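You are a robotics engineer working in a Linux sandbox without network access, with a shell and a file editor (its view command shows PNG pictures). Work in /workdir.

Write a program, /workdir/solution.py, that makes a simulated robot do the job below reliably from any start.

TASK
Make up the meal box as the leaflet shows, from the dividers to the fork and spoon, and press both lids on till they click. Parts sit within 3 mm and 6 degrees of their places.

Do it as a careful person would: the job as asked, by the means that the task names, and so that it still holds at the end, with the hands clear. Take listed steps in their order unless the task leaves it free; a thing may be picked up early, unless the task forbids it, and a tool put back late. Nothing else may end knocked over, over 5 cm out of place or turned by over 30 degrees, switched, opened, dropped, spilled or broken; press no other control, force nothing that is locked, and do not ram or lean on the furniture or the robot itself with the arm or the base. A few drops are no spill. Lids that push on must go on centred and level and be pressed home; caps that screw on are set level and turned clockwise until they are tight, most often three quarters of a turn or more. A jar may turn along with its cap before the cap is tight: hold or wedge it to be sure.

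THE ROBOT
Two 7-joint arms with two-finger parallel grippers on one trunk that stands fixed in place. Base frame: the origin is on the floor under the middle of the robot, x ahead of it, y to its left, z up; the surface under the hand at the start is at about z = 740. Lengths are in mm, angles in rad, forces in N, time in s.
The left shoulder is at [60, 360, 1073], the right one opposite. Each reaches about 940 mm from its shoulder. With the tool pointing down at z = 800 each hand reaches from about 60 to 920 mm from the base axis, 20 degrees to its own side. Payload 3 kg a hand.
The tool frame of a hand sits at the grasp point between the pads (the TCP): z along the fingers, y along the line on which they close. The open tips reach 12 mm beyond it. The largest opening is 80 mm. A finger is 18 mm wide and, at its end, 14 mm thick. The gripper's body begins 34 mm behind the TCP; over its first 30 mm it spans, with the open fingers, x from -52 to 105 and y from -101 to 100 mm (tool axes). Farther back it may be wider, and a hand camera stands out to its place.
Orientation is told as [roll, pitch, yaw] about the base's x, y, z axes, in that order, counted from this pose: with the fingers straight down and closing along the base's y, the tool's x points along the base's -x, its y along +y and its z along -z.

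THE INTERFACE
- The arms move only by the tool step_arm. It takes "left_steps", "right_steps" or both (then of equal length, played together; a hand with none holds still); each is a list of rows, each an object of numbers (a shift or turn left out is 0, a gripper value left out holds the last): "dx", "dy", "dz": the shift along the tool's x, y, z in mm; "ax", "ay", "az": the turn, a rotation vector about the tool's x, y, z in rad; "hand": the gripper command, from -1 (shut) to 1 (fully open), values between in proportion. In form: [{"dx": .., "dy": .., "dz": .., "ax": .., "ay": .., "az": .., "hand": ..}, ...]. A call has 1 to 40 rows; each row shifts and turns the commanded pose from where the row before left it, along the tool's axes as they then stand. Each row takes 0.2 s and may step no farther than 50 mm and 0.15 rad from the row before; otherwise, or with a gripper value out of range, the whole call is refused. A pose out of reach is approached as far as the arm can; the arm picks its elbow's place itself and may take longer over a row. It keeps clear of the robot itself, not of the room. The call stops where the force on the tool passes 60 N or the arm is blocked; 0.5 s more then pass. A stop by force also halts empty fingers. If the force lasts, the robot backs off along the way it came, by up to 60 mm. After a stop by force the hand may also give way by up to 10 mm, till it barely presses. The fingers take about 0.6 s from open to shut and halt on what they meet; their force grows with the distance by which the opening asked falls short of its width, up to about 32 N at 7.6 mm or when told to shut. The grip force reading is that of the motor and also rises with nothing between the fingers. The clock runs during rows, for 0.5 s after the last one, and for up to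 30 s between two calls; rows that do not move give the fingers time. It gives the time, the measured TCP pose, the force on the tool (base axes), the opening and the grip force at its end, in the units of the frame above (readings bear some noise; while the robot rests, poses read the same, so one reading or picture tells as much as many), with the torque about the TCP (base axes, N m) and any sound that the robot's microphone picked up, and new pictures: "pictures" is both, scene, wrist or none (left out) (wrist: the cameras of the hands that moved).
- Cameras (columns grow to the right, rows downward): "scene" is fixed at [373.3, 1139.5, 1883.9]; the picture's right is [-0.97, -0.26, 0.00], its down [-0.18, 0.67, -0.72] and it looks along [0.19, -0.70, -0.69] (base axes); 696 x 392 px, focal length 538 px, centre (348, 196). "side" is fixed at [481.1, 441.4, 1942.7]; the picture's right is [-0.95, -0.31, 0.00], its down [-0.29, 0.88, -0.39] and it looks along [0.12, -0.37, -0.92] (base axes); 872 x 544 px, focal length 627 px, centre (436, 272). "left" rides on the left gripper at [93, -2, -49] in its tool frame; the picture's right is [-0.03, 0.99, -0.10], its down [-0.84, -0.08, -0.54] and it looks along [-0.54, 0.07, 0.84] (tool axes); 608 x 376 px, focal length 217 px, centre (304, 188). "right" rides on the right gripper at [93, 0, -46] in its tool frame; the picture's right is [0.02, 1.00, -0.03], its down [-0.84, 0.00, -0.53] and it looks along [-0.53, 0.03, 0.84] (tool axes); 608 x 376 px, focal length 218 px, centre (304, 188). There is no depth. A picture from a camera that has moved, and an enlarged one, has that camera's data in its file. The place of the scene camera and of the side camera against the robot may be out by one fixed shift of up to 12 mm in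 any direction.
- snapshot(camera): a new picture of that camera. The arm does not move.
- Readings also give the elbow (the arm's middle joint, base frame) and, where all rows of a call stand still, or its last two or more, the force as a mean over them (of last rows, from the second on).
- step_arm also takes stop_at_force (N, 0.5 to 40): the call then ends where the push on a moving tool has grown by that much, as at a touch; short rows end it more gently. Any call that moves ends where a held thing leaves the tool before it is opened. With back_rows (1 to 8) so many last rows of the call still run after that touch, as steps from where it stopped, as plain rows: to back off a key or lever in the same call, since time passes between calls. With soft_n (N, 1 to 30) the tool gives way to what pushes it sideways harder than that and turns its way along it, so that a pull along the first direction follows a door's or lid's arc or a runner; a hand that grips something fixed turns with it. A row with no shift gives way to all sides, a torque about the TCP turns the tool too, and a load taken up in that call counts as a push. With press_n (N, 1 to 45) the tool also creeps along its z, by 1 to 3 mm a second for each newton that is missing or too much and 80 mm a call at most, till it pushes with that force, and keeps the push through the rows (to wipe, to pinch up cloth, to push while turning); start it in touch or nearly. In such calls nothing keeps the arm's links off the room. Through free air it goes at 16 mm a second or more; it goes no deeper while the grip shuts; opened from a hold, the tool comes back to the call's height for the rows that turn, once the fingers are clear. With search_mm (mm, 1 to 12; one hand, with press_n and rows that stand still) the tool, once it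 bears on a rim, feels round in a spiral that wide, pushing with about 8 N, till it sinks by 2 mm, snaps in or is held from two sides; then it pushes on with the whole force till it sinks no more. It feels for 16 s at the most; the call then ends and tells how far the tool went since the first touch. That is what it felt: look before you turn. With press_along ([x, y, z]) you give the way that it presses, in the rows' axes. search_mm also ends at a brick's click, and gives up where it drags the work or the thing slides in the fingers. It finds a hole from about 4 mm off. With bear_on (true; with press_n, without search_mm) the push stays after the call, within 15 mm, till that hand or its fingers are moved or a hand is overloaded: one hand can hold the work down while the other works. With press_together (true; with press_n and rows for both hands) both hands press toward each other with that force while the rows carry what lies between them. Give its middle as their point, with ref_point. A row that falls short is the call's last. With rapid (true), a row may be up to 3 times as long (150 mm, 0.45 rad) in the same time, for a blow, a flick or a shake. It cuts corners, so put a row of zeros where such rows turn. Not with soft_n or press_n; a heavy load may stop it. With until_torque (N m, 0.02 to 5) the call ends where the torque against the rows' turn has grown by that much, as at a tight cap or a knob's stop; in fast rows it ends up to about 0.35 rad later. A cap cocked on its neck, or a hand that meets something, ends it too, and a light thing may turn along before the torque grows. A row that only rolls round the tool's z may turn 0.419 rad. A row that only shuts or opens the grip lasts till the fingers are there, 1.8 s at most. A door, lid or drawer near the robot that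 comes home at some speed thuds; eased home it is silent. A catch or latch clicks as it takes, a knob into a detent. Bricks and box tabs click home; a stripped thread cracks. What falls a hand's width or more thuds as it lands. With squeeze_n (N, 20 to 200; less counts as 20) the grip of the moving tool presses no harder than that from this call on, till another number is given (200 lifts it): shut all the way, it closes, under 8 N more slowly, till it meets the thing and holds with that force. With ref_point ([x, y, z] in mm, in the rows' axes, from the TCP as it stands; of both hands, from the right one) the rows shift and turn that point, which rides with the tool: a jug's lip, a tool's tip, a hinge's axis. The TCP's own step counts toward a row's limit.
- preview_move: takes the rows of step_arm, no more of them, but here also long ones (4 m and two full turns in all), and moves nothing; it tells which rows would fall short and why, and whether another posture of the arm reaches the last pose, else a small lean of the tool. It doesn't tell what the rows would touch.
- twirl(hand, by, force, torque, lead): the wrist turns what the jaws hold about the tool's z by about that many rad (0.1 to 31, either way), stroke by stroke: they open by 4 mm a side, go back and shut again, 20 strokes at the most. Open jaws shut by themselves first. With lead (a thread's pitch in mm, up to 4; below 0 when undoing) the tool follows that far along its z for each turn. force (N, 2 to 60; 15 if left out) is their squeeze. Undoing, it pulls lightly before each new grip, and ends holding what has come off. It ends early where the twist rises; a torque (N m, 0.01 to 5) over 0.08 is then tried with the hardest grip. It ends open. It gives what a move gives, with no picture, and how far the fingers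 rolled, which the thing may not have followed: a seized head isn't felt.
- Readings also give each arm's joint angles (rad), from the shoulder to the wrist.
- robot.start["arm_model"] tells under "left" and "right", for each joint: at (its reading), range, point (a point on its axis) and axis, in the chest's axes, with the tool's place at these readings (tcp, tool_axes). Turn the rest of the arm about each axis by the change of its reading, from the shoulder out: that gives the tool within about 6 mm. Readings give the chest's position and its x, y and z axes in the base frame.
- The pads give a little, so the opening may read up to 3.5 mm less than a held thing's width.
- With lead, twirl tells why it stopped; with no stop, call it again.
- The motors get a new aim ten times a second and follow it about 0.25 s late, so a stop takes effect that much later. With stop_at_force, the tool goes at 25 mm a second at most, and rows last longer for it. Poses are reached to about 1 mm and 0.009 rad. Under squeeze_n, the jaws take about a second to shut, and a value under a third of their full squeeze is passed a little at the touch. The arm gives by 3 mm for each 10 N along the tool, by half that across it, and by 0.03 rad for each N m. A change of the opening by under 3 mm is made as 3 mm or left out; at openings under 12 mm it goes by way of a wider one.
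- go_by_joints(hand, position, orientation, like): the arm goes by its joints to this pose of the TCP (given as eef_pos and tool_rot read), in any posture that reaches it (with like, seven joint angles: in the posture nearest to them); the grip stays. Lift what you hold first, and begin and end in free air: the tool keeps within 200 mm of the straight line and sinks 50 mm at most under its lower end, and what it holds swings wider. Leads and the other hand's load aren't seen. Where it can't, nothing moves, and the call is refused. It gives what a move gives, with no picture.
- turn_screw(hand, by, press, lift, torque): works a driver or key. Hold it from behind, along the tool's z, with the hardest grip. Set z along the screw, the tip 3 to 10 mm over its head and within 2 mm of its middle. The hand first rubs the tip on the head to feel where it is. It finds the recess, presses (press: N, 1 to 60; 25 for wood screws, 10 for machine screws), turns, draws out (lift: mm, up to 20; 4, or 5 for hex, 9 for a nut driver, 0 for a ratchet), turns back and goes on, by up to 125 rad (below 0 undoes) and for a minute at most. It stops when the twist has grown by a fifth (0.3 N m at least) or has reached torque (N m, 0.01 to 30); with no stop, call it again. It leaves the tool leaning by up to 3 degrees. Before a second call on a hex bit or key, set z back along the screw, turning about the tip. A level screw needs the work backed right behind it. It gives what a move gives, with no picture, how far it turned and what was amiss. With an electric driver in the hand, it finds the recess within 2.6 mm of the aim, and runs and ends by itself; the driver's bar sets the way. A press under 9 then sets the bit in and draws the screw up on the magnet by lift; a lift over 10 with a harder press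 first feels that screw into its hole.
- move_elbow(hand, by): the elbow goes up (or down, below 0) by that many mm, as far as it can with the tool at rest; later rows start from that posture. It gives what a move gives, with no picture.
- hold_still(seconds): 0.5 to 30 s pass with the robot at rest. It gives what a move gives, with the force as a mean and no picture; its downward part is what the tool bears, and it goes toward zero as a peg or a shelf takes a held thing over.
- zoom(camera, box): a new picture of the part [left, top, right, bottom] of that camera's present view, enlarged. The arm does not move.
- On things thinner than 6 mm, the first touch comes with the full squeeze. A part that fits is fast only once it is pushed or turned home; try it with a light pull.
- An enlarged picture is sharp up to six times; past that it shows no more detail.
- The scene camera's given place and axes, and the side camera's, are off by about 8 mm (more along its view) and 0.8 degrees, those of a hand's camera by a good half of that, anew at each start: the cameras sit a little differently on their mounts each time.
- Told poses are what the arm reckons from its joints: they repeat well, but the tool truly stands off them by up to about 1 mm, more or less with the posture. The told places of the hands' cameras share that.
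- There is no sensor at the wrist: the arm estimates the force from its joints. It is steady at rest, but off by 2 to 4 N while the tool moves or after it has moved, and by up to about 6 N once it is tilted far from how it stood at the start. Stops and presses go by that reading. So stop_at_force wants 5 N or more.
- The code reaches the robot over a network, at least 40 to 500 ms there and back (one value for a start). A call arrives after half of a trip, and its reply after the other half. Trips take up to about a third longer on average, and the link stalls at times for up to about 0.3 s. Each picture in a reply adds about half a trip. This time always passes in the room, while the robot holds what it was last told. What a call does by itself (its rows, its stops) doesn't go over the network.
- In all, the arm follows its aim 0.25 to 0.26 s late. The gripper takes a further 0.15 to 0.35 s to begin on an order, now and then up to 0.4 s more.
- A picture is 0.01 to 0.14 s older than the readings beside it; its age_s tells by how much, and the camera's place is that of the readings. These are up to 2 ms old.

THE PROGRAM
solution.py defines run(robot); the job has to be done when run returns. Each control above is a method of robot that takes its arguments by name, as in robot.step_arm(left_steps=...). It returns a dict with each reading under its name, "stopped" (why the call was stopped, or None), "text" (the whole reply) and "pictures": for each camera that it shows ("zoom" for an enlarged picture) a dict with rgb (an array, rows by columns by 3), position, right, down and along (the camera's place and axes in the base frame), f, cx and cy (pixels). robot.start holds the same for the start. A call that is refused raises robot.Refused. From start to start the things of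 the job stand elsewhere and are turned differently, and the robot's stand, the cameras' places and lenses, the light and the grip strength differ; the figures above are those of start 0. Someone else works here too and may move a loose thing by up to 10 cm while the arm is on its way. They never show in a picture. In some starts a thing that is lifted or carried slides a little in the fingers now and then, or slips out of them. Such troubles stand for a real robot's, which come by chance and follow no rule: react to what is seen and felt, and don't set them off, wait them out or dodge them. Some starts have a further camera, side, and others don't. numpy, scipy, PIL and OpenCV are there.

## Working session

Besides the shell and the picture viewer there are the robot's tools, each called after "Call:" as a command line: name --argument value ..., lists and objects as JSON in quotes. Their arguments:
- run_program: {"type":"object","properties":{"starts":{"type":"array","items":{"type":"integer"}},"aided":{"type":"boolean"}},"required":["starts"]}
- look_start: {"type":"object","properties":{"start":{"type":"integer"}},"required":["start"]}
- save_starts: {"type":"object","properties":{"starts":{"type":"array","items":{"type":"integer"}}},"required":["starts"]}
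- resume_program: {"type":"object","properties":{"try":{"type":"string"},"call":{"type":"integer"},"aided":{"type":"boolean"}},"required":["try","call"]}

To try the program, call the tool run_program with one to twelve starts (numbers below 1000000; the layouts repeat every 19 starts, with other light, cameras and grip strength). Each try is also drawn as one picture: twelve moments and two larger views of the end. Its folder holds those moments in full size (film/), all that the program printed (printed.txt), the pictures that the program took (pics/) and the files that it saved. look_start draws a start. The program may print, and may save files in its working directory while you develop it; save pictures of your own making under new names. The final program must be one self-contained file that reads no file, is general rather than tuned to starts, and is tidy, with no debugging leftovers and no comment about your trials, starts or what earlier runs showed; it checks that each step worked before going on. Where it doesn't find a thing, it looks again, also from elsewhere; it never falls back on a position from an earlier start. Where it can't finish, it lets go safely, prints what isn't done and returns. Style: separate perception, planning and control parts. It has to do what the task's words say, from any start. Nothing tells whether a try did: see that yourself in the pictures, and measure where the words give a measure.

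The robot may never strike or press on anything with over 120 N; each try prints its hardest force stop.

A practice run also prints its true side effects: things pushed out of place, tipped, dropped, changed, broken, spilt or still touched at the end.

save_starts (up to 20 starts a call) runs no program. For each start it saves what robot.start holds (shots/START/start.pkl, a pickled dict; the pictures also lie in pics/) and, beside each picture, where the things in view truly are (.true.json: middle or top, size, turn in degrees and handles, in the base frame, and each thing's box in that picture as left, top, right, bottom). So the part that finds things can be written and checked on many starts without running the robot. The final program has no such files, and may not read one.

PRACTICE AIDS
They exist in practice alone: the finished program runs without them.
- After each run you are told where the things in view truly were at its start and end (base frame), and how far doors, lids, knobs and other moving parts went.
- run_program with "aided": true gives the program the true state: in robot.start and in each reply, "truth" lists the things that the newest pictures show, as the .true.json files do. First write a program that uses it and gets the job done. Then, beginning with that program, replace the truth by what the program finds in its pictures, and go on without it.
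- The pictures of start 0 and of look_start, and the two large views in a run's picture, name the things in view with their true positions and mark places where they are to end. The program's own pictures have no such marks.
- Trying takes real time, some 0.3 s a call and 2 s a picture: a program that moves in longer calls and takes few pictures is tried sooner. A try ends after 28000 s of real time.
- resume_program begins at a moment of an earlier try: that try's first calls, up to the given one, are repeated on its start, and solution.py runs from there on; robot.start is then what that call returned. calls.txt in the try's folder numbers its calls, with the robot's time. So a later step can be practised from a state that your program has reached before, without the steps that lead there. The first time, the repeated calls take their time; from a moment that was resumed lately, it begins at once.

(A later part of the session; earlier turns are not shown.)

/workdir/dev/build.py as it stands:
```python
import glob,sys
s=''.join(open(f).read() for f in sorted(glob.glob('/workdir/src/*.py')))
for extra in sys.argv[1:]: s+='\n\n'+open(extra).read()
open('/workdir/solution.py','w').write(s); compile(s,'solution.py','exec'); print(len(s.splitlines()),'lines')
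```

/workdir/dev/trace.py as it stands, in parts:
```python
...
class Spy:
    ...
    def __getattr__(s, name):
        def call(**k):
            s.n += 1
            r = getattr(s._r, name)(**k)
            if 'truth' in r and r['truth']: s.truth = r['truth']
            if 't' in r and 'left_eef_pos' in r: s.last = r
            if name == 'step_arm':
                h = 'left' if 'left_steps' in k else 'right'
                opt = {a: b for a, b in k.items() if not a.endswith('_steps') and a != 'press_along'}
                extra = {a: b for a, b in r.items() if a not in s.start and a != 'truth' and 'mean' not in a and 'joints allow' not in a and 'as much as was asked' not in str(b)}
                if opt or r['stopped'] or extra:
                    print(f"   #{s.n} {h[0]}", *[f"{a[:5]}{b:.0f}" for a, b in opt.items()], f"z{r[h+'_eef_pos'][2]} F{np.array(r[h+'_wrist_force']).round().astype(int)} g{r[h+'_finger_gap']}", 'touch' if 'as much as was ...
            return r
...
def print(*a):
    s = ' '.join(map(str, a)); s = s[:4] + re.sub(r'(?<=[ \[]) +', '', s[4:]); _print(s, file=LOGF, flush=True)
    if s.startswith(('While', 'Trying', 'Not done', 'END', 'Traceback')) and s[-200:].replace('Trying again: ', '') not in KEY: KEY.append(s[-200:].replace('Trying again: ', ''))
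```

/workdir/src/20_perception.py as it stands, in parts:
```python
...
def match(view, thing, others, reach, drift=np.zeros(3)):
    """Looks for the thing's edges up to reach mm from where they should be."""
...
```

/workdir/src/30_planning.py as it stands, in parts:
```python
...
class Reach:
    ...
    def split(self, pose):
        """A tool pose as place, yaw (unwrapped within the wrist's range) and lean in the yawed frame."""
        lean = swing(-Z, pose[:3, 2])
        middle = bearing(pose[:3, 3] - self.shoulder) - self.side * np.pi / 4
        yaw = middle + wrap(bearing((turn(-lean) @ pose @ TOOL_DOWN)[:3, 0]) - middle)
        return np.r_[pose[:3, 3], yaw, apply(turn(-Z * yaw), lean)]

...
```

Call:
run_program --starts '[4,5,7,8,10,11,12,13,15,16,17,18]' --aided true

```text
start 4: the program ran to its end; ended at 779 s after 446 calls; force stops 0; side effects: none; picture: runs/018_start4/film.png
truly, at the start (base frame, mm): meal box middle [790.0, 76.0, 755.0], turned -121.0 degrees; long divider middle [863.0, 360.0, 752.0], turned 98.0 degrees; short divider middle [763.0, 389.0, 761.0], turned 113.0 degrees; short divider middle [725.0, 370.0, 761.0], turned 119.0 degrees; rice tub middle [561.0, 265.0, 769.0], turned -85.0 degrees; stew tub middle [565.0, 367.0, 769.0], turned 87.0 degrees; sauce pot middle [679.0, 483.0, 765.0], turned -92.0 degrees; takeaway fork middle [693.0, -247.0, 765.0], turned 95.0 degrees; takeaway spoon middle [638.0, -366.0, 757.0], turned 101.0 degrees; sauce pot lid middle [576.0, 445.0, 755.0], turned -43.0 degrees; meal box lid middle [871.0, -329.0, 774.0], turned -157.0 degrees; divider board middle [668.0, 388.0, 749.0], turned -71.0 degrees; meal lid board middle [763.0, -250.0, 750.0],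 turned -86.0 degrees
truly, at the end (base frame, mm): meal box middle [724.0, 63.0, 755.0], turned -121.0 degrees; long divider middle [711.0, 71.0, 756.0], turned -121.0 degrees; short divider middle [738.0, 22.0, 756.0], turned 149.0 degrees; short divider middle [767.0, 69.0, 756.0], turned 149.0 degrees; rice tub middle [783.0, 96.0, 765.0], turned -121.0 degrees; stew tub middle [723.0, -4.0, 765.0], turned 58.0 degrees; sauce pot middle [751.0, 46.0, 760.0], turned -55.0 degrees; takeaway fork middle [696.0, 79.0, 750.0], turned -120.0 degrees; takeaway spoon middle [670.0, 96.0, 750.0], turned -121.0 degrees; sauce pot lid middle [751.0, 46.0, 776.0], turned -28.0 degrees; meal box lid middle [724.0, 63.0, 789.0], turned -121.0 degrees; divider board middle [668.0, 388.0, 749.0], turned -71.0 degrees; meal lid board middle [764.0, -250.0, 750.0], turned -86.0 degrees
END f[0.4 -0.4] s[-0. -1.] true [0.7 0. ] [-0.5 -0.6] clicks 2 slides [3, 1]
END t 778.7 calls 446 views 137 cpu 69

start 5: the program ran to its end; ended at 804 s after 396 calls; force stops 0; side effects: none; picture: runs/018_start5/film.png
truly, at the start (base frame, mm): meal box middle [807.0, -132.0, 752.0], turned 144.0 degrees; long divider middle [915.0, 180.0, 758.0], turned 52.0 degrees; short divider middle [814.0, 94.0, 758.0], turned 83.0 degrees; short divider middle [752.0, 116.0, 758.0], turned 94.0 degrees; rice tub middle [618.0, 182.0, 768.0], turned 139.0 degrees; stew tub middle [630.0, 64.0, 768.0], turned -171.0 degrees; sauce pot middle [616.0, 277.0, 763.0], turned -87.0 degrees; takeaway fork middle [646.0, -435.0, 759.0], turned 84.0 degrees; takeaway spoon middle [563.0, -322.0, 744.0], turned 56.0 degrees; sauce pot lid middle [777.0, 323.0, 743.0], turned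 -179.0 degrees; meal box lid middle [793.0, -394.0, 774.0], turned -13.0 degrees; divider board middle [749.0, 155.0, 745.0], turned -98.0 degrees; meal lid board middle [715.0, -442.0, 745.0], turned -96.0 degrees
truly, at the end (base frame, mm): meal box middle [699.0, -123.0, 752.0], turned 24.0 degrees; long divider middle [705.0, -139.0, 753.0], turned 24.0 degrees; short divider middle [711.0, -78.0, 753.0], turned 114.0 degrees; short divider middle [657.0, -102.0, 753.0], turned 114.0 degrees; rice tub middle [626.0, -116.0, 763.0], turned 24.0 degrees; stew tub middle [742.0, -63.0, 763.0], turned 24.0 degrees; sauce pot middle [684.0, -90.0, 758.0], turned -74.0 degrees; takeaway fork middle [715.0, -155.0, 746.0], turned 24.0 degrees; takeaway spoon middle [727.0, -186.0, 746.0], turned 24.0 degrees; sauce pot lid middle [684.0, -90.0, 775.0], turned 117.0 degrees; meal box lid middle [699.0, -123.0, 789.0], turned 24.0 degrees; meal lid board middle [721.0, -446.0, 745.0], turned -96.0 degrees
END f[0.5 -0.3] s[0.7 -0.4] true [1.6 -0.3] [-0. -0.1] clicks 2 slides [1, 1]
END t 803.8 calls 396 views 127 cpu 65

start 7: the program ran to its end; ended at 859 s after 506 calls; force stops 0; side effects: none; picture: runs/018_start7/film.png
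truly, at the start (base frame, mm): meal box middle [782.0, -23.0, 755.0], turned 98.0 degrees; long divider middle [864.0, 280.0, 760.0], turned 6.0 degrees; short divider middle [793.0, 209.0, 761.0], turned 107.0 degrees; short divider middle [733.0, 183.0, 761.0], turned 104.0 degrees; rice tub middle [649.0, 117.0, 770.0], turned -78.0 degrees; stew tub middle [615.0, 199.0, 770.0], turned -70.0 degrees; sauce pot middle [778.0, 361.0, 766.0], turned 10.0 degrees; takeaway fork middle [653.0, -300.0, 765.0], turned 88.0 degrees; takeaway spoon middle [615.0, -394.0, 758.0], turned -81.0 degrees; sauce pot lid middle [554.0, 265.0, 755.0], turned -28.0 degrees; meal box lid middle [842.0, -297.0, 777.0], turned 91.0 degrees; divider board middle [705.0, 226.0, 749.0], turned -73.0 degrees; meal lid board middle [728.0, -299.0, 750.0], turned -83.0 degrees
truly, at the end (base frame, mm): meal box middle [707.0, -32.0, 755.0], turned 99.0 degrees; long divider middle [722.0, -30.0, 757.0], turned -81.0 degrees; short divider middle [669.0, -10.0, 757.0], turned -171.0 degrees; short divider middle [678.0, -65.0, 757.0], turned -171.0 degrees; rice tub middle [683.0, -97.0, 766.0], turned -81.0 degrees; stew tub middle [664.0, 22.0, 766.0], turned -81.0 degrees; sauce pot middle [673.0, -36.0, 761.0], turned -50.0 degrees; takeaway fork middle [738.0, -26.0, 750.0], turned 98.0 degrees; takeaway spoon middle [770.0, -22.0, 750.0], turned 99.0 degrees; sauce pot lid middle [673.0, -36.0, 777.0], turned -78.0 degrees; meal box lid middle [707.0, -32.0, 790.0], turned -81.0 degrees; meal lid board middle [728.0, -299.0, 750.0], turned -83.0 degrees; divider board middle [705.0, 226.0, 749.0], turned -73.0 degrees
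the fork does not go into its seat.
END f[0.9 1.2] s[-0.2 0.4] true [1.1 1.4] [0. 0.2] clicks 2 slides [2, 2]
END t 858.9 calls 506 views 161 cpu 84

start 8: the program ran to its end; ended at 860 s after 408 calls; force stops 0; side effects: none; picture: runs/018_start8/film.png
truly, at the start (base frame, mm): meal box middle [799.0, -57.0, 752.0], turned -95.0 degrees; long divider middle [859.0, 241.0, 759.0], turned 94.0 degrees; short divider middle [793.0, 176.0, 759.0], turned 95.0 degrees; short divider middle [735.0, 195.0, 759.0], turned 86.0 degrees; rice tub middle [580.0, 117.0, 769.0], turned 177.0 degrees; stew tub middle [674.0, 179.0, 769.0], turned 1.0 degrees; sauce pot middle [566.0, 267.0, 764.0], turned 5.0 degrees; takeaway fork middle [662.0, -349.0, 758.0], turned 103.0 degrees; takeaway spoon middle [601.0, -301.0, 757.0], turned 98.0 degrees; sauce pot lid middle [668.0, 388.0, 742.0], turned -131.0 degrees; meal box lid middle [861.0, -293.0, 774.0], turned 3.0 degrees; divider board middle [714.0, 231.0, 745.0], turned -86.0 degrees; meal lid board middle [735.0, -341.0, 744.0], turned -89.0 degrees
truly, at the end (base frame, mm): meal box middle [677.0, -57.0, 752.0], turned -174.0 degrees; long divider middle [675.0, -39.0, 753.0], turned -174.0 degrees; short divider middle [650.0, -99.0, 753.0], turned 96.0 degrees; short divider middle [713.0, -92.0, 753.0], turned 96.0 degrees; rice tub middle [748.0, -88.0, 764.0], turned -174.0 degrees; stew tub middle [613.0, -102.0, 764.0], turned 6.0 degrees; sauce pot middle [679.0, -95.0, 758.0], turned 8.0 degrees; takeaway fork middle [672.0, -20.0, 746.0], turned -174.0 degrees; takeaway spoon middle [669.0, 16.0, 746.0], turned -174.0 degrees; sauce pot lid middle [679.0, -95.0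, 777.0], turned 147.0 degrees; meal box lid middle [677.0, -57.0, 792.0], turned 6.0 degrees; meal lid board middle [735.0, -341.0, 744.0], turned -89.0 degrees; divider board middle [714.0, 231.0, 745.0], turned -86.0 degrees
END f[0.7 1. ] s[0.4 -0.5] true [1.1 0.3] [0.3 -0.3] clicks 2 slides [1, 1]
END t 859.8 calls 408 views 127 cpu 67

start 10: the program ran to its end; ended at 977 s after 434 calls; force stops 1, the hardest at 60 N; side effects: none; picture: runs/018_start10/film.png
truly, at the start (base frame, mm): meal box middle [782.0, 130.0, 761.0], turned 32.0 degrees; long divider middle [762.0, 485.0, 768.0], turned -154.0 degrees; short divider middle [737.0, 391.0, 768.0], turned 105.0 degrees; short divider middle [704.0, 372.0, 768.0], turned 110.0 degrees; rice tub middle [520.0, 292.0, 778.0], turned -140.0 degrees; stew tub middle [568.0, 381.0, 778.0], turned 90.0 degrees; sauce pot middle [652.0, 507.0, 773.0], turned 64.0 degrees; takeaway fork middle [748.0, -162.0, 766.0], turned -97.0 degrees; takeaway spoon middle [642.0, -155.0, 759.0], turned -113.0 degrees; sauce pot lid middle [550.0, 502.0, 762.0], turned -106.0 degrees; meal box lid middle [916.0, -147.0, 784.0], turned 175.0 degrees; divider board middle [639.0, 411.0, 754.0], turned -74.0 degrees; meal lid board middle [800.0, -157.0, 754.0], turned -82.0 degrees
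truly, at the end (base frame, mm): meal box middle [704.0, 79.0, 761.0], turned 12.0 degrees; long divider middle [708.0, 62.0, 763.0], turned -168.0 degrees; short divider middle [726.0, 122.0, 763.0], turned 102.0 degrees; short divider middle [666.0, 109.0, 763.0], turned 102.0 degrees; rice tub middle [631.0, 102.0, 773.0], turned -168.0 degrees; stew tub middle [761.0, 129.0, 773.0], turned 12.0 degrees; sauce pot middle [695.0, 116.0, 768.0], turned 66.0 degrees; takeaway fork middle [710.0, 46.0, 756.0], turned 10.0 degrees; takeaway spoon middle [642.0, -155.0, 759.0], turned -113.0 degrees; sauce pot lid middle [695.0, 116.0, 786.0], turned -108.0 degrees; meal box lid middle [916.0, -147.0, 784.0], turned 175.0 degrees; divider board middle [639.0, 411.0, 754.0], turned -74.0 degrees
the fingers met something on the way to the fork.
there is no way to take the fork.
Not done: fork, spoon, box lid; repeated attempts did not succeed.
END true [-1. 3.] [-109.3 -145. ] clicks 1 slides [6]
END t 977.2 calls 434 views 133 cpu 103

start 11: the program ran to its end; ended at 963 s after 506 calls; force stops 0; side effects: meal pot broken; picture: runs/018_start11/film.png
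truly, at the start (base frame, mm): meal box middle [818.0, -140.0, 746.0], turned 3.0 degrees; long divider middle [883.0, 135.0, 752.0], turned -52.0 degrees; short divider middle [828.0, 67.0, 752.0], turned 70.0 degrees; short divider middle [773.0, 99.0, 752.0], turned 73.0 degrees; rice tub middle [702.0, 159.0, 761.0], turned 76.0 degrees; stew tub middle [601.0, 18.0, 753.0], turned -51.0 degrees; sauce pot middle [771.0, 241.0, 756.0], turned -30.0 degrees; takeaway fork middle [634.0, -488.0, 756.0], turned 88.0 degrees; takeaway spoon middle [547.0, -551.0, 749.0], turned 54.0 degrees; sauce pot lid middle [617.0, 247.0, 745.0], turned -34.0 degrees; meal box lid middle [794.0, -463.0, 769.0], turned -47.0 degrees; divider board middle [754.0, 151.0, 740.0], turned -107.0 degrees; meal lid board middle [704.0, -488.0, 741.0], turned -92.0 degrees
truly, at the end (base frame, mm): meal box middle [639.0, -139.0, 746.0], turned -8.0 degrees; long divider middle [638.0, -155.0, 747.0], turned -8.0 degrees; short divider middle [616.0, -102.0, 747.0], turned -97.0 degrees; short divider middle [673.0, -108.0, 747.0], turned -97.0 degrees; rice tub middle [583.0, -97.0, 756.0], turned -8.0 degrees; stew tub middle [704.0, -113.0, 756.0], turned -7.0 degrees; sauce pot middle [771.0, 238.0, 756.0], turned -30.0 degrees; takeaway fork middle [634.0, -488.0, 756.0], turned 88.0 degrees; takeaway spoon middle [547.0, -551.0, 749.0], turned 54.0 degrees; sauce pot lid middle [617.0, 247.0, 744.0], turned -34.0 degrees; meal box lid middle [794.0, -463.0, 769.0], turned -47.0 degrees; meal lid board middle [704.0, -488.0, 741.0], turned -92.0 degrees
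the sauce pot is not where it was.
the sauce pot does not go into its seat.
the sauce pot could not be made out in the fingers.
there is no way to pass the sauce pot to the other hand.
Not done: sauce pot, pot lid, fork, spoon, box lid; repeated attempts did not succeed.
END true [43.6 -312.7] [-33.8 -355.4] clicks 0 slides []
END t 963.2 calls 506 views 221 cpu 123

start 12: the program ran to its end; ended at 841 s after 440 calls; force stops 0; side effects: none; picture: runs/018_start12/film.png
truly, at the start (base frame, mm): meal box middle [820.0, 125.0, 760.0], turned -33.0 degrees; long divider middle [800.0, 425.0, 766.0], turned 108.0 degrees; short divider middle [767.0, 368.0, 766.0], turned 108.0 degrees; short divider middle [697.0, 339.0, 766.0], turned 109.0 degrees; rice tub middle [585.0, 338.0, 775.0], turned -114.0 degrees; stew tub middle [569.0, 237.0, 775.0], turned -129.0 degrees; sauce pot middle [698.0, 492.0, 770.0], turned -91.0 degrees; takeaway fork middle [771.0, -264.0, 766.0], turned -97.0 degrees; takeaway spoon middle [718.0, -232.0, 765.0], turned 103.0 degrees; sauce pot lid middle [612.0, 499.0, 757.0], turned -75.0 degrees; meal box lid middle [929.0, -329.0, 781.0], turned 156.0 degrees
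truly, at the end (base frame, mm): meal box middle [710.0, 94.0, 760.0], turned -34.0 degrees; long divider middle [701.0, 81.0, 761.0], turned 146.0 degrees; short divider middle [754.0, 107.0, 761.0], turned -124.0 degrees; short divider middle [706.0, 139.0, 761.0], turned -124.0 degrees; rice tub middle [678.0, 158.0, 770.0], turned -34.0 degrees; stew tub middle [780.0, 88.0, 770.0], turned -34.0 degrees; sauce pot middle [730.0, 123.0, 765.0], turned -109.0 degrees; takeaway fork middle [692.0, 65.0, 755.0], turned -35.0 degrees; takeaway spoon middle [672.0, 40.0, 754.0], turned -34.0 degrees; sauce pot lid middle [730.0, 123.0, 782.0], turned -12.0 degrees; meal box lid middle [710.0, 94.0, 796.0], turned 146.0 degrees; divider board middle [674.0, 383.0, 753.0], turned -72.0 degrees
the pot lid is not where it was.
END f[0.5 0.2] s[-1.5 0.5] true [1.3 0.1] [-1.3 0.5] clicks 2 slides [1, 2]
END t 841.3 calls 440 views 143 cpu 69

start 13: the program ran to its end; ended at 1010 s after 452 calls; force stops 0; side effects: none; picture: runs/018_start13/film.png
truly, at the start (base frame, mm): meal box middle [760.0, -25.0, 760.0], turned 108.0 degrees; long divider middle [890.0, 308.0, 767.0], turned 77.0 degrees; short divider middle [833.0, 210.0, 767.0], turned 93.0 degrees; short divider middle [764.0, 213.0, 767.0], turned 94.0 degrees; rice tub middle [614.0, 254.0, 777.0], turned 101.0 degrees; stew tub middle [563.0, 146.0, 777.0], turned 119.0 degrees; sauce pot middle [777.0, 368.0, 771.0], turned 123.0 degrees; takeaway fork middle [625.0, -358.0, 769.0], turned 94.0 degrees; takeaway spoon middle [568.0, -301.0, 761.0], turned 102.0 degrees; sauce pot lid middle [674.0, 436.0, 750.0], turned 86.0 degrees; meal box lid middle [834.0, -297.0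, 783.0], turned 48.0 degrees; meal lid board middle [705.0, -349.0, 753.0], turned -84.0 degrees
truly, at the end (base frame, mm): meal box middle [683.0, -45.0, 760.0], turned 108.0 degrees; long divider middle [700.0, -39.0, 761.0], turned -72.0 degrees; short divider middle [656.0, -87.0, 761.0], turned -161.0 degrees; short divider middle [637.0, -27.0, 761.0], turned -162.0 degrees; rice tub middle [668.0, -122.0, 771.0], turned 108.0 degrees; stew tub middle [626.0, 8.0, 771.0], turned 108.0 degrees; sauce pot middle [645.0, -56.0, 766.0], turned 67.0 degrees; takeaway fork middle [720.0, -32.0, 754.0], turned 110.0 degrees; takeaway spoon middle [753.0, -21.0, 754.0], turned 108.0 degrees; sauce pot lid middle [645.0, -56.0, 785.0], turned 73.0 degrees; meal box lid middle [683.0, -45.0, 799.0], turned 108.0 degrees; meal lid board middle [708.0, -349.0, 753.0], turned -84.0 degrees; divider board middle [722.0, 258.0, 753.0], turned -86.0 degrees
the sauce pot is not where it was.
END f[-0.4 -1.4] s[0.8 -1.2] true [0.9 -1.7] [1.2 -1.1] clicks 2 slides [2, 1]
END t 1009.6 calls 452 views 145 cpu 72

start 15: the program ran to its end; ended at 738 s after 396 calls; force stops 0; side effects: none; picture: runs/018_start15/film.png
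truly, at the start (base frame, mm): meal box middle [745.0, 16.0, 759.0], turned -153.0 degrees; long divider middle [861.0, 355.0, 766.0], turned 108.0 degrees; short divider middle [844.0, 282.0, 766.0], turned 109.0 degrees; short divider middle [764.0, 273.0, 766.0], turned 114.0 degrees; rice tub middle [613.0, 172.0, 775.0], turned -61.0 degrees; stew tub middle [656.0, 280.0, 775.0], turned -86.0 degrees; sauce pot middle [584.0, 418.0, 761.0], turned 11.0 degrees; takeaway fork middle [663.0, -304.0, 769.0], turned -102.0 degrees; takeaway spoon middle [607.0, -296.0, 769.0], turned -98.0 degrees; sauce pot lid middle [716.0, 434.0, 759.0], turned -25.0 degrees; meal box lid middle [843.0, -320.0, 783.0], turned -75.0 degrees; meal lid board middle [728.0, -313.0, 753.0], turned -98.0 degrees
truly, at the end (base frame, mm): meal box middle [676.0, 8.0, 759.0], turned -163.0 degrees; long divider middle [672.0, 24.0, 760.0], turned -163.0 degrees; short divider middle [658.0, -36.0, 760.0], turned 107.0 degrees; short divider middle [716.0, -19.0, 760.0], turned 106.0 degrees; rice tub middle [748.0, -9.0, 770.0], turned 16.0 degrees; stew tub middle [626.0, -45.0, 770.0], turned -163.0 degrees; sauce pot middle [687.0, -28.0, 765.0], turned 16.0 degrees; takeaway fork middle [664.0, 40.0, 754.0], turned -163.0 degrees; takeaway spoon middle [656.0, 74.0, 754.0], turned -163.0 degrees; sauce pot lid middle [687.0, -28.0, 783.0], turned -37.0 degrees; meal box lid middle [676.0, 8.0, 797.0], turned 17.0 degrees; meal lid board middle [728.0, -313.0, 753.0], turned -98.0 degrees; divider board middle [730.0, 313.0, 752.0], turned -72.0 degrees
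END f[1. 1.2] s[0.9 -1. ] true [2.1 1.3] [-0.2 -0.1] clicks 2 slides [1, 1]
END t 737.7 calls 396 views 127 cpu 65

start 16: the program ran to its end; ended at 1031 s after 501 calls; force stops 1, the hardest at 60 N; side effects: none; picture: runs/018_start16/film.png
truly, at the start (base frame, mm): meal box middle [800.0, 33.0, 750.0], turned 12.0 degrees; long divider middle [790.0, 357.0, 757.0], turned 17.0 degrees; short divider middle [807.0, 278.0, 757.0], turned 99.0 degrees; short divider middle [736.0, 259.0, 757.0], turned 103.0 degrees; rice tub middle [620.0, 193.0, 767.0], turned 15.0 degrees; stew tub middle [601.0, 303.0, 767.0], turned 91.0 degrees; sauce pot middle [601.0, 370.0, 762.0], turned 76.0 degrees; takeaway fork middle [678.0, -229.0, 760.0], turned -103.0 degrees; takeaway spoon middle [571.0, -200.0, 742.0], turned -100.0 degrees; sauce pot lid middle [520.0, 444.0, 741.0], turned -30.0 degrees; meal box lid middle [840.0, -320.0, 774.0], turned -52.0 degrees; divider board middle [710.0, 311.0, 743.0], turned -81.0 degrees; meal lid board middle [750.0, -245.0, 744.0], turned -103.0 degrees
truly, at the end (base frame, mm): meal box middle [716.0, 24.0, 750.0], turned 2.0 degrees; long divider middle [717.0, 6.0, 752.0], turned 2.0 degrees; short divider middle [746.0, 63.0, 752.0], turned 92.0 degrees; short divider middle [684.0, 61.0, 752.0], turned 92.0 degrees; rice tub middle [648.0, 61.0, 762.0], turned 2.0 degrees; stew tub middle [782.0, 65.0, 762.0], turned -178.0 degrees; sauce pot middle [714.0, 63.0, 757.0], turned 79.0 degrees; takeaway fork middle [718.0, -12.0, 745.0], turned -1.0 degrees; takeaway spoon middle [718.0, -49.0, 745.0], turned 2.0 degrees; sauce pot lid middle [714.0, 63.0, 775.0], turned 29.0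 degrees; meal box lid middle [716.0, 24.0, 790.0], turned 2.0 degrees; divider board middle [709.0, 309.0, 743.0], turned -81.0 degrees; meal lid board middle [750.0, -245.0, 744.0], turned -103.0 degrees
the short divider slipped out of the fingers.
the fingers met something on the way to the pot lid.
END f[-0.3 1.8] s[0.2 -0.6] true [0.7 1.2] [-0.5 -0.7] clicks 2 slides [3, 1]
END t 1031.3 calls 501 views 157 cpu 80

start 17: the program ran to its end; ended at 738 s after 408 calls; force stops 0; side effects: none; picture: runs/018_start17/film.png
truly, at the start (base frame, mm): meal box middle [754.0, -52.0, 757.0], turned -83.0 degrees; long divider middle [839.0, 458.0, 761.0], turned 98.0 degrees; short divider middle [819.0, 265.0, 763.0], turned 76.0 degrees; short divider middle [776.0, 294.0, 763.0], turned 70.0 degrees; rice tub middle [697.0, 308.0, 772.0], turned 97.0 degrees; stew tub middle [596.0, 200.0, 768.0], turned -12.0 degrees; sauce pot middle [754.0, 420.0, 767.0], turned -51.0 degrees; takeaway fork middle [650.0, -307.0, 763.0], turned -81.0 degrees; takeaway spoon middle [853.0, -186.0, 747.0], turned 153.0 degrees; sauce pot lid middle [612.0, 421.0, 754.0], turned 127.0 degrees; meal box lid middle [797.0, -404.0, 779.0], turned -86.0 degrees; meal lid board middle [734.0, -318.0, 752.0], turned -95.0 degrees; divider board middle [764.0, 324.0, 751.0], turned -96.0 degrees
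truly, at the end (base frame, mm): meal box middle [685.0, -13.0, 757.0], turned -82.0 degrees; long divider middle [669.0, -15.0, 758.0], turned 98.0 degrees; short divider middle [714.0, 19.0, 758.0], turned 8.0 degrees; short divider middle [721.0, -36.0, 758.0], turned -172.0 degrees; rice tub middle [710.0, 50.0, 767.0], turned 98.0 degrees; stew tub middle [726.0, -68.0, 767.0], turned -82.0 degrees; sauce pot middle [718.0, -9.0, 763.0], turned -120.0 degrees; takeaway fork middle [652.0, -19.0, 752.0], turned -83.0 degrees; takeaway spoon middle [853.0, -186.0, 747.0], turned 153.0 degrees; sauce pot lid middle [718.0, -9.0, 779.0], turned 106.0 degrees; meal box lid middle [797.0, -404.0, 779.0], turned -86.0 degrees; meal lid board middle [734.0, -318.0, 752.0], turned -95.0 degrees; divider board middle [764.0, 324.0, 751.0], turned -96.0 degrees
the short divider is not where it was.
there is no way to take the spoon.
Not done: spoon, box lid; repeated attempts did not succeed.
END f[1.3 -0. ] true [1.3 -0.8] [194.7 205.9] clicks 1 slides [1]
END t 738.2 calls 408 views 148 cpu 62

start 18: the program ran to its end; ended at 768 s after 403 calls; force stops 0; side effects: none; picture: runs/018_start18/film.png
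truly, at the start (base frame, mm): meal box middle [762.0, 123.0, 763.0], turned 5.0 degrees; long divider middle [764.0, 451.0, 769.0], turned -58.0 degrees; short divider middle [730.0, 366.0, 769.0], turned 96.0 degrees; short divider middle [692.0, 340.0, 769.0], turned 101.0 degrees; rice tub middle [530.0, 384.0, 778.0], turned 161.0 degrees; stew tub middle [591.0, 290.0, 778.0], turned -160.0 degrees; sauce pot middle [664.0, 557.0, 765.0], turned -57.0 degrees; takeaway fork middle [668.0, -237.0, 773.0], turned -62.0 degrees; takeaway spoon middle [600.0, -263.0, 769.0], turned 102.0 degrees; sauce pot lid middle [569.0, 558.0, 755.0], turned 127.0 degrees; meal box lid middle [849.0, -115.0, 784.0], turned 150.0 degrees; divider board middle [666.0, 380.0, 757.0], turned -82.0 degrees; meal lid board middle [737.0, -205.0, 758.0], turned -64.0 degrees
truly, at the end (base frame, mm): meal box middle [684.0, 115.0, 763.0], turned 5.0 degrees; long divider middle [686.0, 99.0, 764.0], turned 5.0 degrees; short divider middle [654.0, 146.0, 764.0], turned 95.0 degrees; short divider middle [709.0, 151.0, 764.0], turned 95.0 degrees; rice tub middle [622.0, 144.0, 773.0], turned 5.0 degrees; stew tub middle [741.0, 153.0, 773.0], turned -176.0 degrees; sauce pot middle [681.0, 148.0, 769.0], turned -56.0 degrees; takeaway fork middle [687.0, 83.0, 758.0], turned 5.0 degrees; takeaway spoon middle [690.0, 51.0, 758.0], turned 5.0 degrees; sauce pot lid middle [681.0, 148.0, 786.0], turned 132.0 degrees; meal box lid middle [684.0, 115.0, 798.0], turned -175.0 degrees; divider board middle [666.0, 380.0, 757.0], turned -82.0 degrees; meal lid board middle [737.0, -205.0, 758.0], turned -64.0 degrees
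END f[-0.6 1. ] s[0.3 -0.3] true [0.2 0.7] [0.4 -0.5] clicks 2 slides [1, 1]
END t 768.1 calls 403 views 127 cpu 65
```

```bash
cd /workdir; sed -n '/take sauce/,$p' runs/018_start11/trace.txt | grep -v "JOINTS" | head -24 | cut -c1-190; grep -n "crack" runs/018_*/trace.txt | cut -c1-150; for d in runs/018_*; do echo -n "$(basename $d): "; grep -A5 "take sauce pot\[" $d/trace.txt | grep -E "pick|squee" | tail -2 | sed -E 's/.*pick (left|right) (\[[^]]*\]).*open ([0-9]+).*/open \3/; s/.*(g[0-9.]+.*)/\1/' | tr '\n' ' '; done
```

```text
#208 take sauce pot[770.9 240.8 755.5]
   pick left [0. 0. 27.8] z[0.0, 0.0, -1.0] open 55 cost 0.0
  E48 missing sauce pot[770.9 240.8 755.5] -> d[-0. 0. -0. -0. 0. 0.] | sauce:84/109 pot l:0/0
   #213 l stop_8 z767.3 F[2 0 1] g55.1 
   #214 l squee20 z767.6 F[2 0 1] g36.9 stopped in row 4 (left hand): the held thing left the tool; the commanded pose is now the measured one {'stopped in row 4 (left hand)': 'the held thin
   #215 l z795.0 F[2 0 -1] g39.5 {'heard': 'crack'}
#215 put left
  E49 measure_load sauce pot(held) -> True d[-15.5 0.1 -5. 0.2 18.7 -0. ] | sauce:29/38,33/95,30/94,36/210
  E50 match_up sauce pot(held) box[638.5 -139.6 745.1] -> d[0.9 0.2 -0.2 0.3 -0. 0. ] d[-0. 0. 0. 0. 0. 0.] | sauce:23/43,34/108,51/110,56/234 box:98/207,100/21,99/167,100/75
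  E51 measure_load sauce pot(held) -> True d[0.2 -0.1 4.3 -0.3 12.4 -0.1] | sauce:20/35,34/87,28/98,33/194
  E52 match_up sauce pot(held) box[638.6 -139.5 745.1] -> d[0.5 -0.1 -0.4 -0.1 0.6 -0. ] d[0. 0. 0. 0. 0. 0.] | sauce:18/28,41/70,49/57,63/111 box:95/208,100/34,100/133,100/57
  E53 measure_load sauce pot(held) -> True d[3. -0.2 -5.3 -0.2 -1.3 -0. ] | sauce:0/0,0/0,21/95,28/192
  E54 match_up sauce pot(held) box[638.6 -139.4 745.1] -> d[0.1 -0.1 -0.1 -0.2 -0.2 -0.1] d[0. -0. 0. 0. 0. -0.] | sauce:42/12,43/30,43/65,50/135 box:96/199,100/31,100/88,100/38
   #233 l stop_8 z787.3 F[1 -1 1] g39.5 
   #234 l stop_8 z782.0 F[2 -2 0] g39.5 
   #235 l stop_8 z771.4 F[2 -2 1] g39.5 
   lowered to -1.0 [0.5 -0.4 0.9 0.4 -0.3 -0.2]
   #236 l squee200 z771.5 F[3 -2 1] g43.7 
  E55 measure box[638.5 -139.9 745.1] -> True d[-0.1 -0.5 -0. 0. -0. 0. ] | box:92/175,99/206 long :91/114,93/46
  E56 measure sauce pot[643.3 -106.2 749.8] -> False d[0. -0. 0. -0. -0. 0.] | sauce:28/75,17/78
Trying again: the sauce pot is not where it was.
#242 search sauce pot[643.3 -106.2 749.8]
  E57 identify ['sauce pot[643.3 -106.2 749.8]'] -> | 
  E58 refind sauce pot[643.3 -106.2 749.8] -> False d[0. -0. 0. -0. -0. 0.] | 
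runs/018_start11/trace.txt:132:   #215 l z795.0 F[2 0 -1] g39.5 {'heard': 'crack'}
018_start10: open 58 g45.5  018_start11: open 55 g39.5  018_start12: open 55 g42.4  018_start13: open 60 g44.2  018_start15: open 57 g42.9  018_start16: open 59 g45.4  018_start17: open 53 g39.1  018_start18: open 54 g38.5 stopped in row 3 (left hand): the held thing left the tool; the commanded pose is now the measured one {'stopped in row 3 (left hand)': 'the held thing left the tool; the commanded pose is now the measured one'} 018_start4: open 53 g39.1  018_start5: open 57 g43.5  018_start7: open 54 g40.2  018_start8: open 60 g46.6  
```

```bash
cd /workdir && sed -n '/take fork/,$p' runs/018_start10/trace.txt | grep -v "JOINTS\|measure fork\|missing" | head -60 | cut -c1-120 | sed -E 's/measure box\[[^]]*\] -> True//' 
```

```text
#270 take fork[748.1 -162.1 766.1]
   pick right [6.3 0. 16.9] z[0.0, 0.0, -1.0] open 20 cost 0.0
   #275 r stop_8 z777.5 F[0 -1 2] g20.0 
   #276 r squee200 z776.5 F[1 0 2] g8.1 
#277 put right
  E63 measure_load fork(held) -> True d[0.6 -0.2 0.5 -0.6 0.3 0.2] | fork:45/53,43/130,88/126,87/142
  E64 match_up fork(held) box[703.3 77.7 760.7] -> d[0. 0. -0.1 -0. -0.1 -0. ] d[0. 0. 0. -0. 0. 0.] | fork:37/52,48/132
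   #285 r stop_8 z799.8 F[1 0 2] g8.1 
   #286 r stop_8 z793.1 F[1 -1 3] g8.1 
   #287 r stop_8 z772.5 F[2 -2 3] g8.1 
   #288 r stop_8 z766.9 F[2 0 2] g8.1 
   lowered to -1.7 [-0.4 0.5 1.7 0.2 -0. 0. ]
   #289 r squee200 z767.0 F[3 0 2] g16.3 
  E65  d[0.9 -0.2 0. -0. -0. 0.1] | box:85/149,98/190 long :92/143,73/62
MISFIT fork [-1.6 -8.5 0.4] [0. -0.7 -0. ]
#295 slide fork[711.9 33.3 756.3]
   #299 l stop_8 z774.5 F[0 -1 2] g0.0 
   #300 l stop_8 z765.8 F[-1 1 5] g0.0 
   lowered to -1.3 [-0.3 0.1 1.3 -0. 0.1 0. ]
   #302 l stop_15 z765.6 F[2 -3 6] g0.0 
   #303 l stop_15 z765.7 F[1 -2 6] g0.0 
  E67  d[-1.3 1. 0. 0. -0. 0.1] | box:100/214,81/188 long :89/63,86/109
MISFIT fork [0.9 1.8 0.2] [0.6 -0.6 0. ]
#308 slide fork[710.9 44.7 756.1]
   #312 l stop_8 z774.9 F[0 0 2] g0.0 
   #313 l stop_8 z766.0 F[2 0 3] g0.0 touch 
   lowered to -0.8 [-0.6 0.5 0.8 0. 0.2 -0. ]
   #315 l stop_15 z767.0 F[-1 0 8] g4.8 stopped in row 3 (left hand): the force on the tool passed its limit at 60 N (th
   #316 l stop_15 z766.8 F[-1 1 0] g0.0 {'stops so far': '1, the hardest at 60 N'}
   #317 l z801.4 F[-1 0 1] g0.0 {'stops so far': '1, the hardest at 60 N'}
   #318 l z952.9 F[1 0 1] g79.9 {'stops so far': '1, the hardest at 60 N'}
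   #320 l z952.4 F[0 0 1] g79.9 {'stops so far': '1, the hardest at 60 N'}
  E69  d[0. -0.2 -0. 0. 0. 0. ] | box:99/223,83/193 long :94/50,92/99
MISFIT fork [0.1 -3.9 0.3] [0. -0.6 5.4]
#321 slide fork[711.3 38.9 756.2]
   #322 l z807.5 F[0 -1 2] g0.0 {'stops so far': '1, the hardest at 60 N'}
   #323 l z797.2 F[0 -1 2] g0.0 {'stops so far': '1, the hardest at 60 N'}
   #324 l stop_8 z774.4 F[0 1 2] g0.0 {'stops so far': '1, the hardest at 60 N'}
   #325 l stop_8 z766.0 F[0 -1 2] g0.0 touch {'stops so far': '1, the hardest at 60 N'}
   lowered to -0.9 [-0.3 0.6 0.9 -0.1 -0.4 -0.2]
   #326 l z765.8 F[0 0 4] g0.0 {'stops so far': '1, the hardest at 60 N'}
   #327 l stop_15 z765.7 F[0 0 4] g0.0 {'stops so far': '1, the hardest at 60 N'}
   #328 l stop_15 z765.6 F[0 0 4] g0.0 {'stops so far': '1, the hardest at 60 N'}
   #329 l z799.0 F[0 0 1] g0.0 {'stops so far': '1, the hardest at 60 N'}
   #330 l z951.8 F[1 1 1] g79.9 {'stops so far': '1, the hardest at 60 N'}
   #332 l z951.1 F[0 1 1] g79.9 {'stops so far': '1, the hardest at 60 N'}
  E71  d[0. 0.4 -0. 0. 0. 0. ] | box:100/246,80/146 long :87/55,91/148
MISFIT fork [1.5 -8. 0.5] [0.4 -0.5 7.9]
#333 slide fork[713.5 35.4 756.4]
   #334 l z807.5 F[0 0 1] g0.0 {'stops so far': '1, the hardest at 60 N'}
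   #335 l z798.0 F[0 -1 1] g0.0 {'stops so far': '1, the hardest at 60 N'}
   #336 l stop_8 z775.1 F[2 0 1] g0.0 {'stops so far': '1, the hardest at 60 N'}
   #337 l stop_8 z765.6 F[-2 1 7] g0.0 {'stops so far': '1, the hardest at 60 N'}
   lowered to -1.4 [-1. 0.7 1.4 0.1 -0.3 0.3]
   #338 l z765.8 F[-2 2 8] g0.0 {'stops so far': '1, the hardest at 60 N'}
   #339 l stop_15 z765.4 F[2 -1 6] g0.0 {'stops so far': '1, the hardest at 60 N'}
   #340 l stop_15 z765.4 F[0 -2 8] g0.0 {'stops so far': '1, the hardest at 60 N'}
   #341 l z796.4 F[2 0 0] g0.0 {'stops so far': '1, the hardest at 60 N'}
   #342 l z951.9 F[1 0 2] g79.9 {'stops so far': '1, the hardest at 60 N'}
   #344 l z951.4 F[-1 2 1] g79.9 {'stops so far': '1, the hardest at 60 N'}
```

```bash
cd /workdir && sed -i "s/and 'as much as was asked' not in str(b)}/and 'as much as was asked' not in str(b) and not a.startswith('stop')}/" dev/trace.py && cat > dev/slides.py <<'E'
import sys,glob,re
for d in sorted(glob.glob('/workdir/runs/'+sys.argv[1].replace('_','_start'))):
  for k in ('fork','spoon'):
    out=[];pend=False;cur=None
    for l in open(d+'/trace.txt'):
        m=re.match(r'#\d+ (take|slide) (\w+)',l)
        if m:
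            cur=m[2]
            if cur==k: out.append('P' if m[1]=='take' else '>'); pend=True
        if cur==k and 'passed its limit' in l: out.append('!60')
        m=re.match(rf'MISFIT {k} \[(.*?)\] \[(.*?)\]',l)
        if m and pend: a,b=m[1].split(),m[2].split(); out.append(f"({a[0]} {a[1]} {b[2]}°)"); pend=False
    if out: print(d.split('start')[-1],k[0],''.join(out))
E
python3 dev/slides.py '018_*' | sort -k2,2 -s; grep -B5 -A1 "passed its" runs/018_start16/trace.txt | cut -c1-130
cat > dev/diag.py <<'E'
def run(robot):
    np.set_printoptions(precision=1, suppress=True)
    def pot(): return [x["centre"] for x in robot.snapshot(camera="left")["truth"] if x["name"] == "sauce pot"]
    def step(rows, **k):
        r = robot.step_arm(left_steps=rows, **k); return f"g{r['left_finger_gap']} f{r['left_grip_force']} {r.get('heard') or ''} {(r['stopped'] or '')[28:58]}"
    w = 42.5
    for under in (-0.5, 0, 0.4, 0.8, 1.2, 1.6):
        h = (w - under) / 40 - 1
        print(under, step([{"hand": h}] * 4), step([{"dx": 0}] * 6), "| up", step([{"dz": -2}] * 2 + [{"dx": 0}]), pot(), step([{"dz": 2}] * 2 + [{"dx": 0}]), step([{"hand": 55 / 40 - 1}] * 4))
E
python3 dev/build.py dev/diag.py
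```

```text
10 f P(-1.6 -8.5 -0.°)>(0.9 1.8 0.°)>!60(0.1 -3.9 5.4°)>(1.5 -8. 7.9°)>(0.8 -1.7 2.7°)>(-1.1 0.3 -0.1°)>(-1.7 0.7 0.8°)P(-1.2 3. -2.4°)P(-1.9 3.2 -2.5°)P(-1.6 3. -2.5°)P(-2.1 2.8 -2.5°)P(-2.2 3.2 -2.5°)P(-2.6 3.1 -2.6°)P(-2.5 3.1 -2.6°)P(-2.4 3. -2.5°)P
12 f P(-0.8 -6.9 -0.2°)>(0.4 0.2 -0.5°)
13 f P(-0.1 -8.7 0.3°)>(-0.8 -2.1 2.5°)>(0.1 -1. 1.8°)
15 f P(-1.3 -8.4 -0.3°)>(0.6 1.2 -0.°)
16 f P(-0.9 -6.5 0.°)>!60(0.1 2.6 -1.7°)>(-1.5 1.8 -2.6°)>(-0.6 1.6 -2.7°)
17 f P(-1.6 -8.2 0.°)>(1.3 -0. -0.3°)
18 f P(-0.3 -8.9 -0.3°)>(-0.1 0.7 0.°)
4 f P(-1.1 -8.7 0.1°)>(2.3 1.1 0.°)>(0.1 -1. 0.°)>(0.4 -0.4 0.9°)
5 f P(1.1 -8.8 -0.1°)>(0.8 -0.5 -0.3°)
7 f P(0.9 -10.4 0.1°)>(-0.8 -1.2 1.°)>(0.9 1.2 -1.°)
8 f P(-1.8 -7.4 -0.2°)>(0.7 1.1 0.4°)
12 s P(0.1 4.8 0.7°)>(1.9 0.3 -0.8°)>(-1.2 0.4 0.5°)
13 s P(0.5 3.7 0.1°)>(0.5 -0.9 -0.°)
15 s P(-1. 6.1 -0.9°)>(0.1 -1.3 0.4°)
16 s P(0.1 5.5 -0.1°)>(-0.4 -0.3 0.°)
17 s PPPPPPPPPPPPPPPP
18 s P(0.4 7.1 1.°)>(0.4 -0.2 -0.2°)
4 s P(-1.5 7.5 0.2°)>(0.2 -1.1 0.6°)
5 s P(0.5 4.2 -0.4°)>(0.4 -0.1 0.3°)
7 s P(-2.8 5.9 0.6°)>(1.9 -1.3 1.9°)>(0.8 0.6 -0.1°)
8 s P(-0.3 3.6 -0.4°)>(0.2 -0.7 0.1°)
  E81 measure box[713.3 24.2 750.3] -> True d[-0.4 -0. -0. 0. -0. 0.1] | box:61/147,93/193 long :88/154,91/66
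  E82 measure fork[713.8 -19.6 745.2] -> True d[-1.1 0.6 -1.4 0.2 -0.6 -0.3] | fork:94/132,84/106
MISFIT fork [-0.9 -6.5 -0.2] [-0.2 -0.6 0. ]
#376 slide fork[713.8 -19.6 745.2]
   #380 r stop_8 z763.7 F[1 1 0] g0.0 
   #381 r stop_8 z755.7 F[1 1 0] g0.0 stopped in row 8 (right hand): the force on the tool passed its limit at 60 N (the readings 
   lowered to -0.2 [0.3 -0.2 0.2 0. 0. 0.2]
2123 lines
```

Call:
resume_program --try "018_start11" --call 213 --aided true

```text
start 11: the program ran to its end; ended at 499 s after 36 calls; force stops 0; side effects: meal pot broken; the hand isn't clear of meal pot; picture: runs/019_start11/film.png
truly, at the start (base frame, mm): meal box middle [818.0, -140.0, 746.0], turned 3.0 degrees; long divider middle [883.0, 135.0, 752.0], turned -52.0 degrees; short divider middle [828.0, 67.0, 752.0], turned 70.0 degrees; short divider middle [773.0, 99.0, 752.0], turned 73.0 degrees; rice tub middle [702.0, 159.0, 761.0], turned 76.0 degrees; stew tub middle [601.0, 18.0, 753.0], turned -51.0 degrees; sauce pot middle [771.0, 241.0, 756.0], turned -30.0 degrees; takeaway fork middle [634.0, -488.0, 756.0], turned 88.0 degrees; takeaway spoon middle [547.0, -551.0, 749.0], turned 54.0 degrees; sauce pot lid middle [617.0, 247.0, 745.0], turned -34.0 degrees; meal box lid middle [794.0, -463.0, 769.0], turned -47.0 degrees; divider board middle [754.0, 151.0, 740.0], turned -107.0 degrees; meal lid board middle [704.0, -488.0, 741.0], turned -92.0 degrees
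truly, at the end (base frame, mm): meal box middle [639.0, -139.0, 746.0], turned -8.0 degrees; long divider middle [638.0, -155.0, 747.0], turned -8.0 degrees; short divider middle [616.0, -102.0, 747.0], turned -97.0 degrees; short divider middle [673.0, -108.0, 747.0], turned -97.0 degrees; rice tub middle [583.0, -97.0, 756.0], turned -8.0 degrees; stew tub middle [704.0, -113.0, 756.0], turned -7.0 degrees; sauce pot middle [771.0, 240.0, 756.0], turned -31.0 degrees; takeaway fork middle [634.0, -488.0, 756.0], turned 88.0 degrees; takeaway spoon middle [547.0, -551.0, 749.0], turned 54.0 degrees; sauce pot lid middle [617.0, 247.0, 744.0], turned -34.0 degrees; meal box lid middle [794.0, -463.0, 769.0], turned -47.0 degrees; divider board middle [754.0, 151.0, 740.0], turned -107.0 degrees; goods board middle [945.0, 285.0, 496.0], turned -97.0 degrees; meal lid board middle [704.0, -488.0, 741.0], turned -92.0 degrees
-0.5 g42.9 f0.1   g42.9 f0.0   | up g42.9 f0.0   [[771.0, 241.0, 756.0]] g42.9 f0.0   g55.1 f0.0  
0 g42.9 f0.1   g42.9 f0.1   | up g42.9 f0.1   [[771.0, 241.0, 756.0]] g42.9 f0.0   g55.1 f0.1  
0.4 g42.2 f0.0   g42.2 f0.1   | up g42.2 f0.0   [[772.0, 240.0, 756.0]] g42.2 f0.0   g55.1 f0.0  
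0.8 g42.2 f0.0   g42.2 f0.1   | up g42.2 f0.0   [[772.0, 240.0, 756.0]] g42.2 f0.1   g55.1 f0.0  
1.2 g41.0 f0.8   g41.0 f0.9   | up g41.0 f1.3   [[772.0, 240.0, 760.0]] g41.0 f0.5   g55.1 f0.0  
1.6 g40.3 f0.0 crack  g40.3 f0.1   | up g40.3 f0.1   [[771.0, 240.0, 756.0]] g40.3 f0.1   g55.5 f0.1
```

```bash
cd /workdir && cat > dev/diag.py <<'E'
def run(robot):
    def step(rows, **k):
        r = robot.step_arm(left_steps=rows, **k); return f"g{r['left_finger_gap']} f{r['left_grip_force']} {r.get('heard') or ''} {(r['stopped'] or '')[28:58]}"
    print(robot.start["left_tool_rot"])
    step([{"dz": 7}] * 2); tips = 1.4
    for up in (0, 5, 3, 3, 3):
        tips += up
        step([{"dz": -up}] + [{"dx": 0}] * 2)
        print(tips, step([{"hand": -1}] * 4, squeeze_n=20), step([{"dx": 0}] * 10), step([{"hand": 55 / 40 - 1}] * 4))
E
python3 dev/build.py dev/diag.py
```

```text
2123 lines
```

Call:
resume_program --try "018_start11" --call 213

```text
start 11: the program ran to its end; ended at 491 s after 21 calls; force stops 0; side effects: meal pot broken; the hand isn't clear of meal pot; picture: runs/020_start11/film.png
truly, at the start (base frame, mm): meal box middle [818.0, -140.0, 746.0], turned 3.0 degrees; long divider middle [883.0, 135.0, 752.0], turned -52.0 degrees; short divider middle [828.0, 67.0, 752.0], turned 70.0 degrees; short divider middle [773.0, 99.0, 752.0], turned 73.0 degrees; rice tub middle [702.0, 159.0, 761.0], turned 76.0 degrees; stew tub middle [601.0, 18.0, 753.0], turned -51.0 degrees; sauce pot middle [771.0, 241.0, 756.0], turned -30.0 degrees; takeaway fork middle [634.0, -488.0, 756.0], turned 88.0 degrees; takeaway spoon middle [547.0, -551.0, 749.0], turned 54.0 degrees; sauce pot lid middle [617.0, 247.0, 745.0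], turned -34.0 degrees; meal box lid middle [794.0, -463.0, 769.0], turned -47.0 degrees; divider board middle [754.0, 151.0, 740.0], turned -107.0 degrees; meal lid board middle [704.0, -488.0, 741.0], turned -92.0 degrees
truly, at the end (base frame, mm): meal box middle [639.0, -139.0, 746.0], turned -8.0 degrees; long divider middle [638.0, -155.0, 747.0], turned -8.0 degrees; short divider middle [616.0, -102.0, 747.0], turned -97.0 degrees; short divider middle [673.0, -108.0, 747.0], turned -97.0 degrees; rice tub middle [583.0, -97.0, 756.0], turned -8.0 degrees; stew tub middle [704.0, -113.0, 756.0], turned -7.0 degrees; sauce pot middle [772.0, 240.0, 756.0], turned -31.0 degrees; takeaway fork middle [634.0, -488.0, 756.0], turned 88.0 degrees; takeaway spoon middle [547.0, -551.0, 749.0], turned 54.0 degrees; sauce pot lid middle [617.0, 247.0, 744.0], turned -34.0 degrees; meal box lid middle [794.0, -463.0, 769.0], turned -47.0 degrees; divider board middle [754.0, 151.0, 740.0], turned -107.0 degrees; goods board middle [945.0, 285.0, 496.0], turned -97.0 degrees; meal lid board middle [704.0, -488.0, 741.0], turned -92.0 degrees
[-0.005, 0.002, 0.014]
1.4 g34.2 f14.7 crack  g31.2 f16.9   g55.1 f0.0  
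6.4 g31.5 f16.2   g31.5 f16.5   g54.7 f0.0  
9.4 g31.9 f16.8   g31.9 f16.6   g54.7 f0.2  
12.4 g31.9 f16.9   g31.9 f17.0   g55.1 f0.1  
15.4 g31.2 f16.5   g31.2 f16.9   g55.1 f0.0
```

```bash
cd /workdir; cat > dev/diag.py <<'E'
def run(robot):
    def pot(): return [x["centre"] for x in robot.snapshot(camera="left")["truth"] if x["name"] == "sauce pot"][0]
    def step(rows, **k):
        r = robot.step_arm(left_steps=rows, **k); return f"g{r['left_finger_gap']} f{r['left_grip_force']} {r.get('heard') or ''} {(r['stopped'] or '')[28:58]}"
    S = [{"dx": 0}]
    step([{"dz": 7}] * 2)
    for gap in (41.7, 41.3, 40.9, 40.5, 40.1, 39.7, 39.3):
        print(gap, step([{"hand": gap / 40 - 1}] * 5, squeeze_n=20), "up", step([{"dz": -3}] * 7 + S), pot(),
              "shake", step([{"dx": 25}] * 2 + S + [{"dy": 25}] + S + [{"dy": -25}] + S + [{"dx": -25}] * 2 + S * 2), pot())
        step([{"dz": 3}] * 7 + S); step([{"hand": 55 / 40 - 1}] * 4)
E
python3 dev/build.py dev/diag.py
```

```text
2124 lines
```

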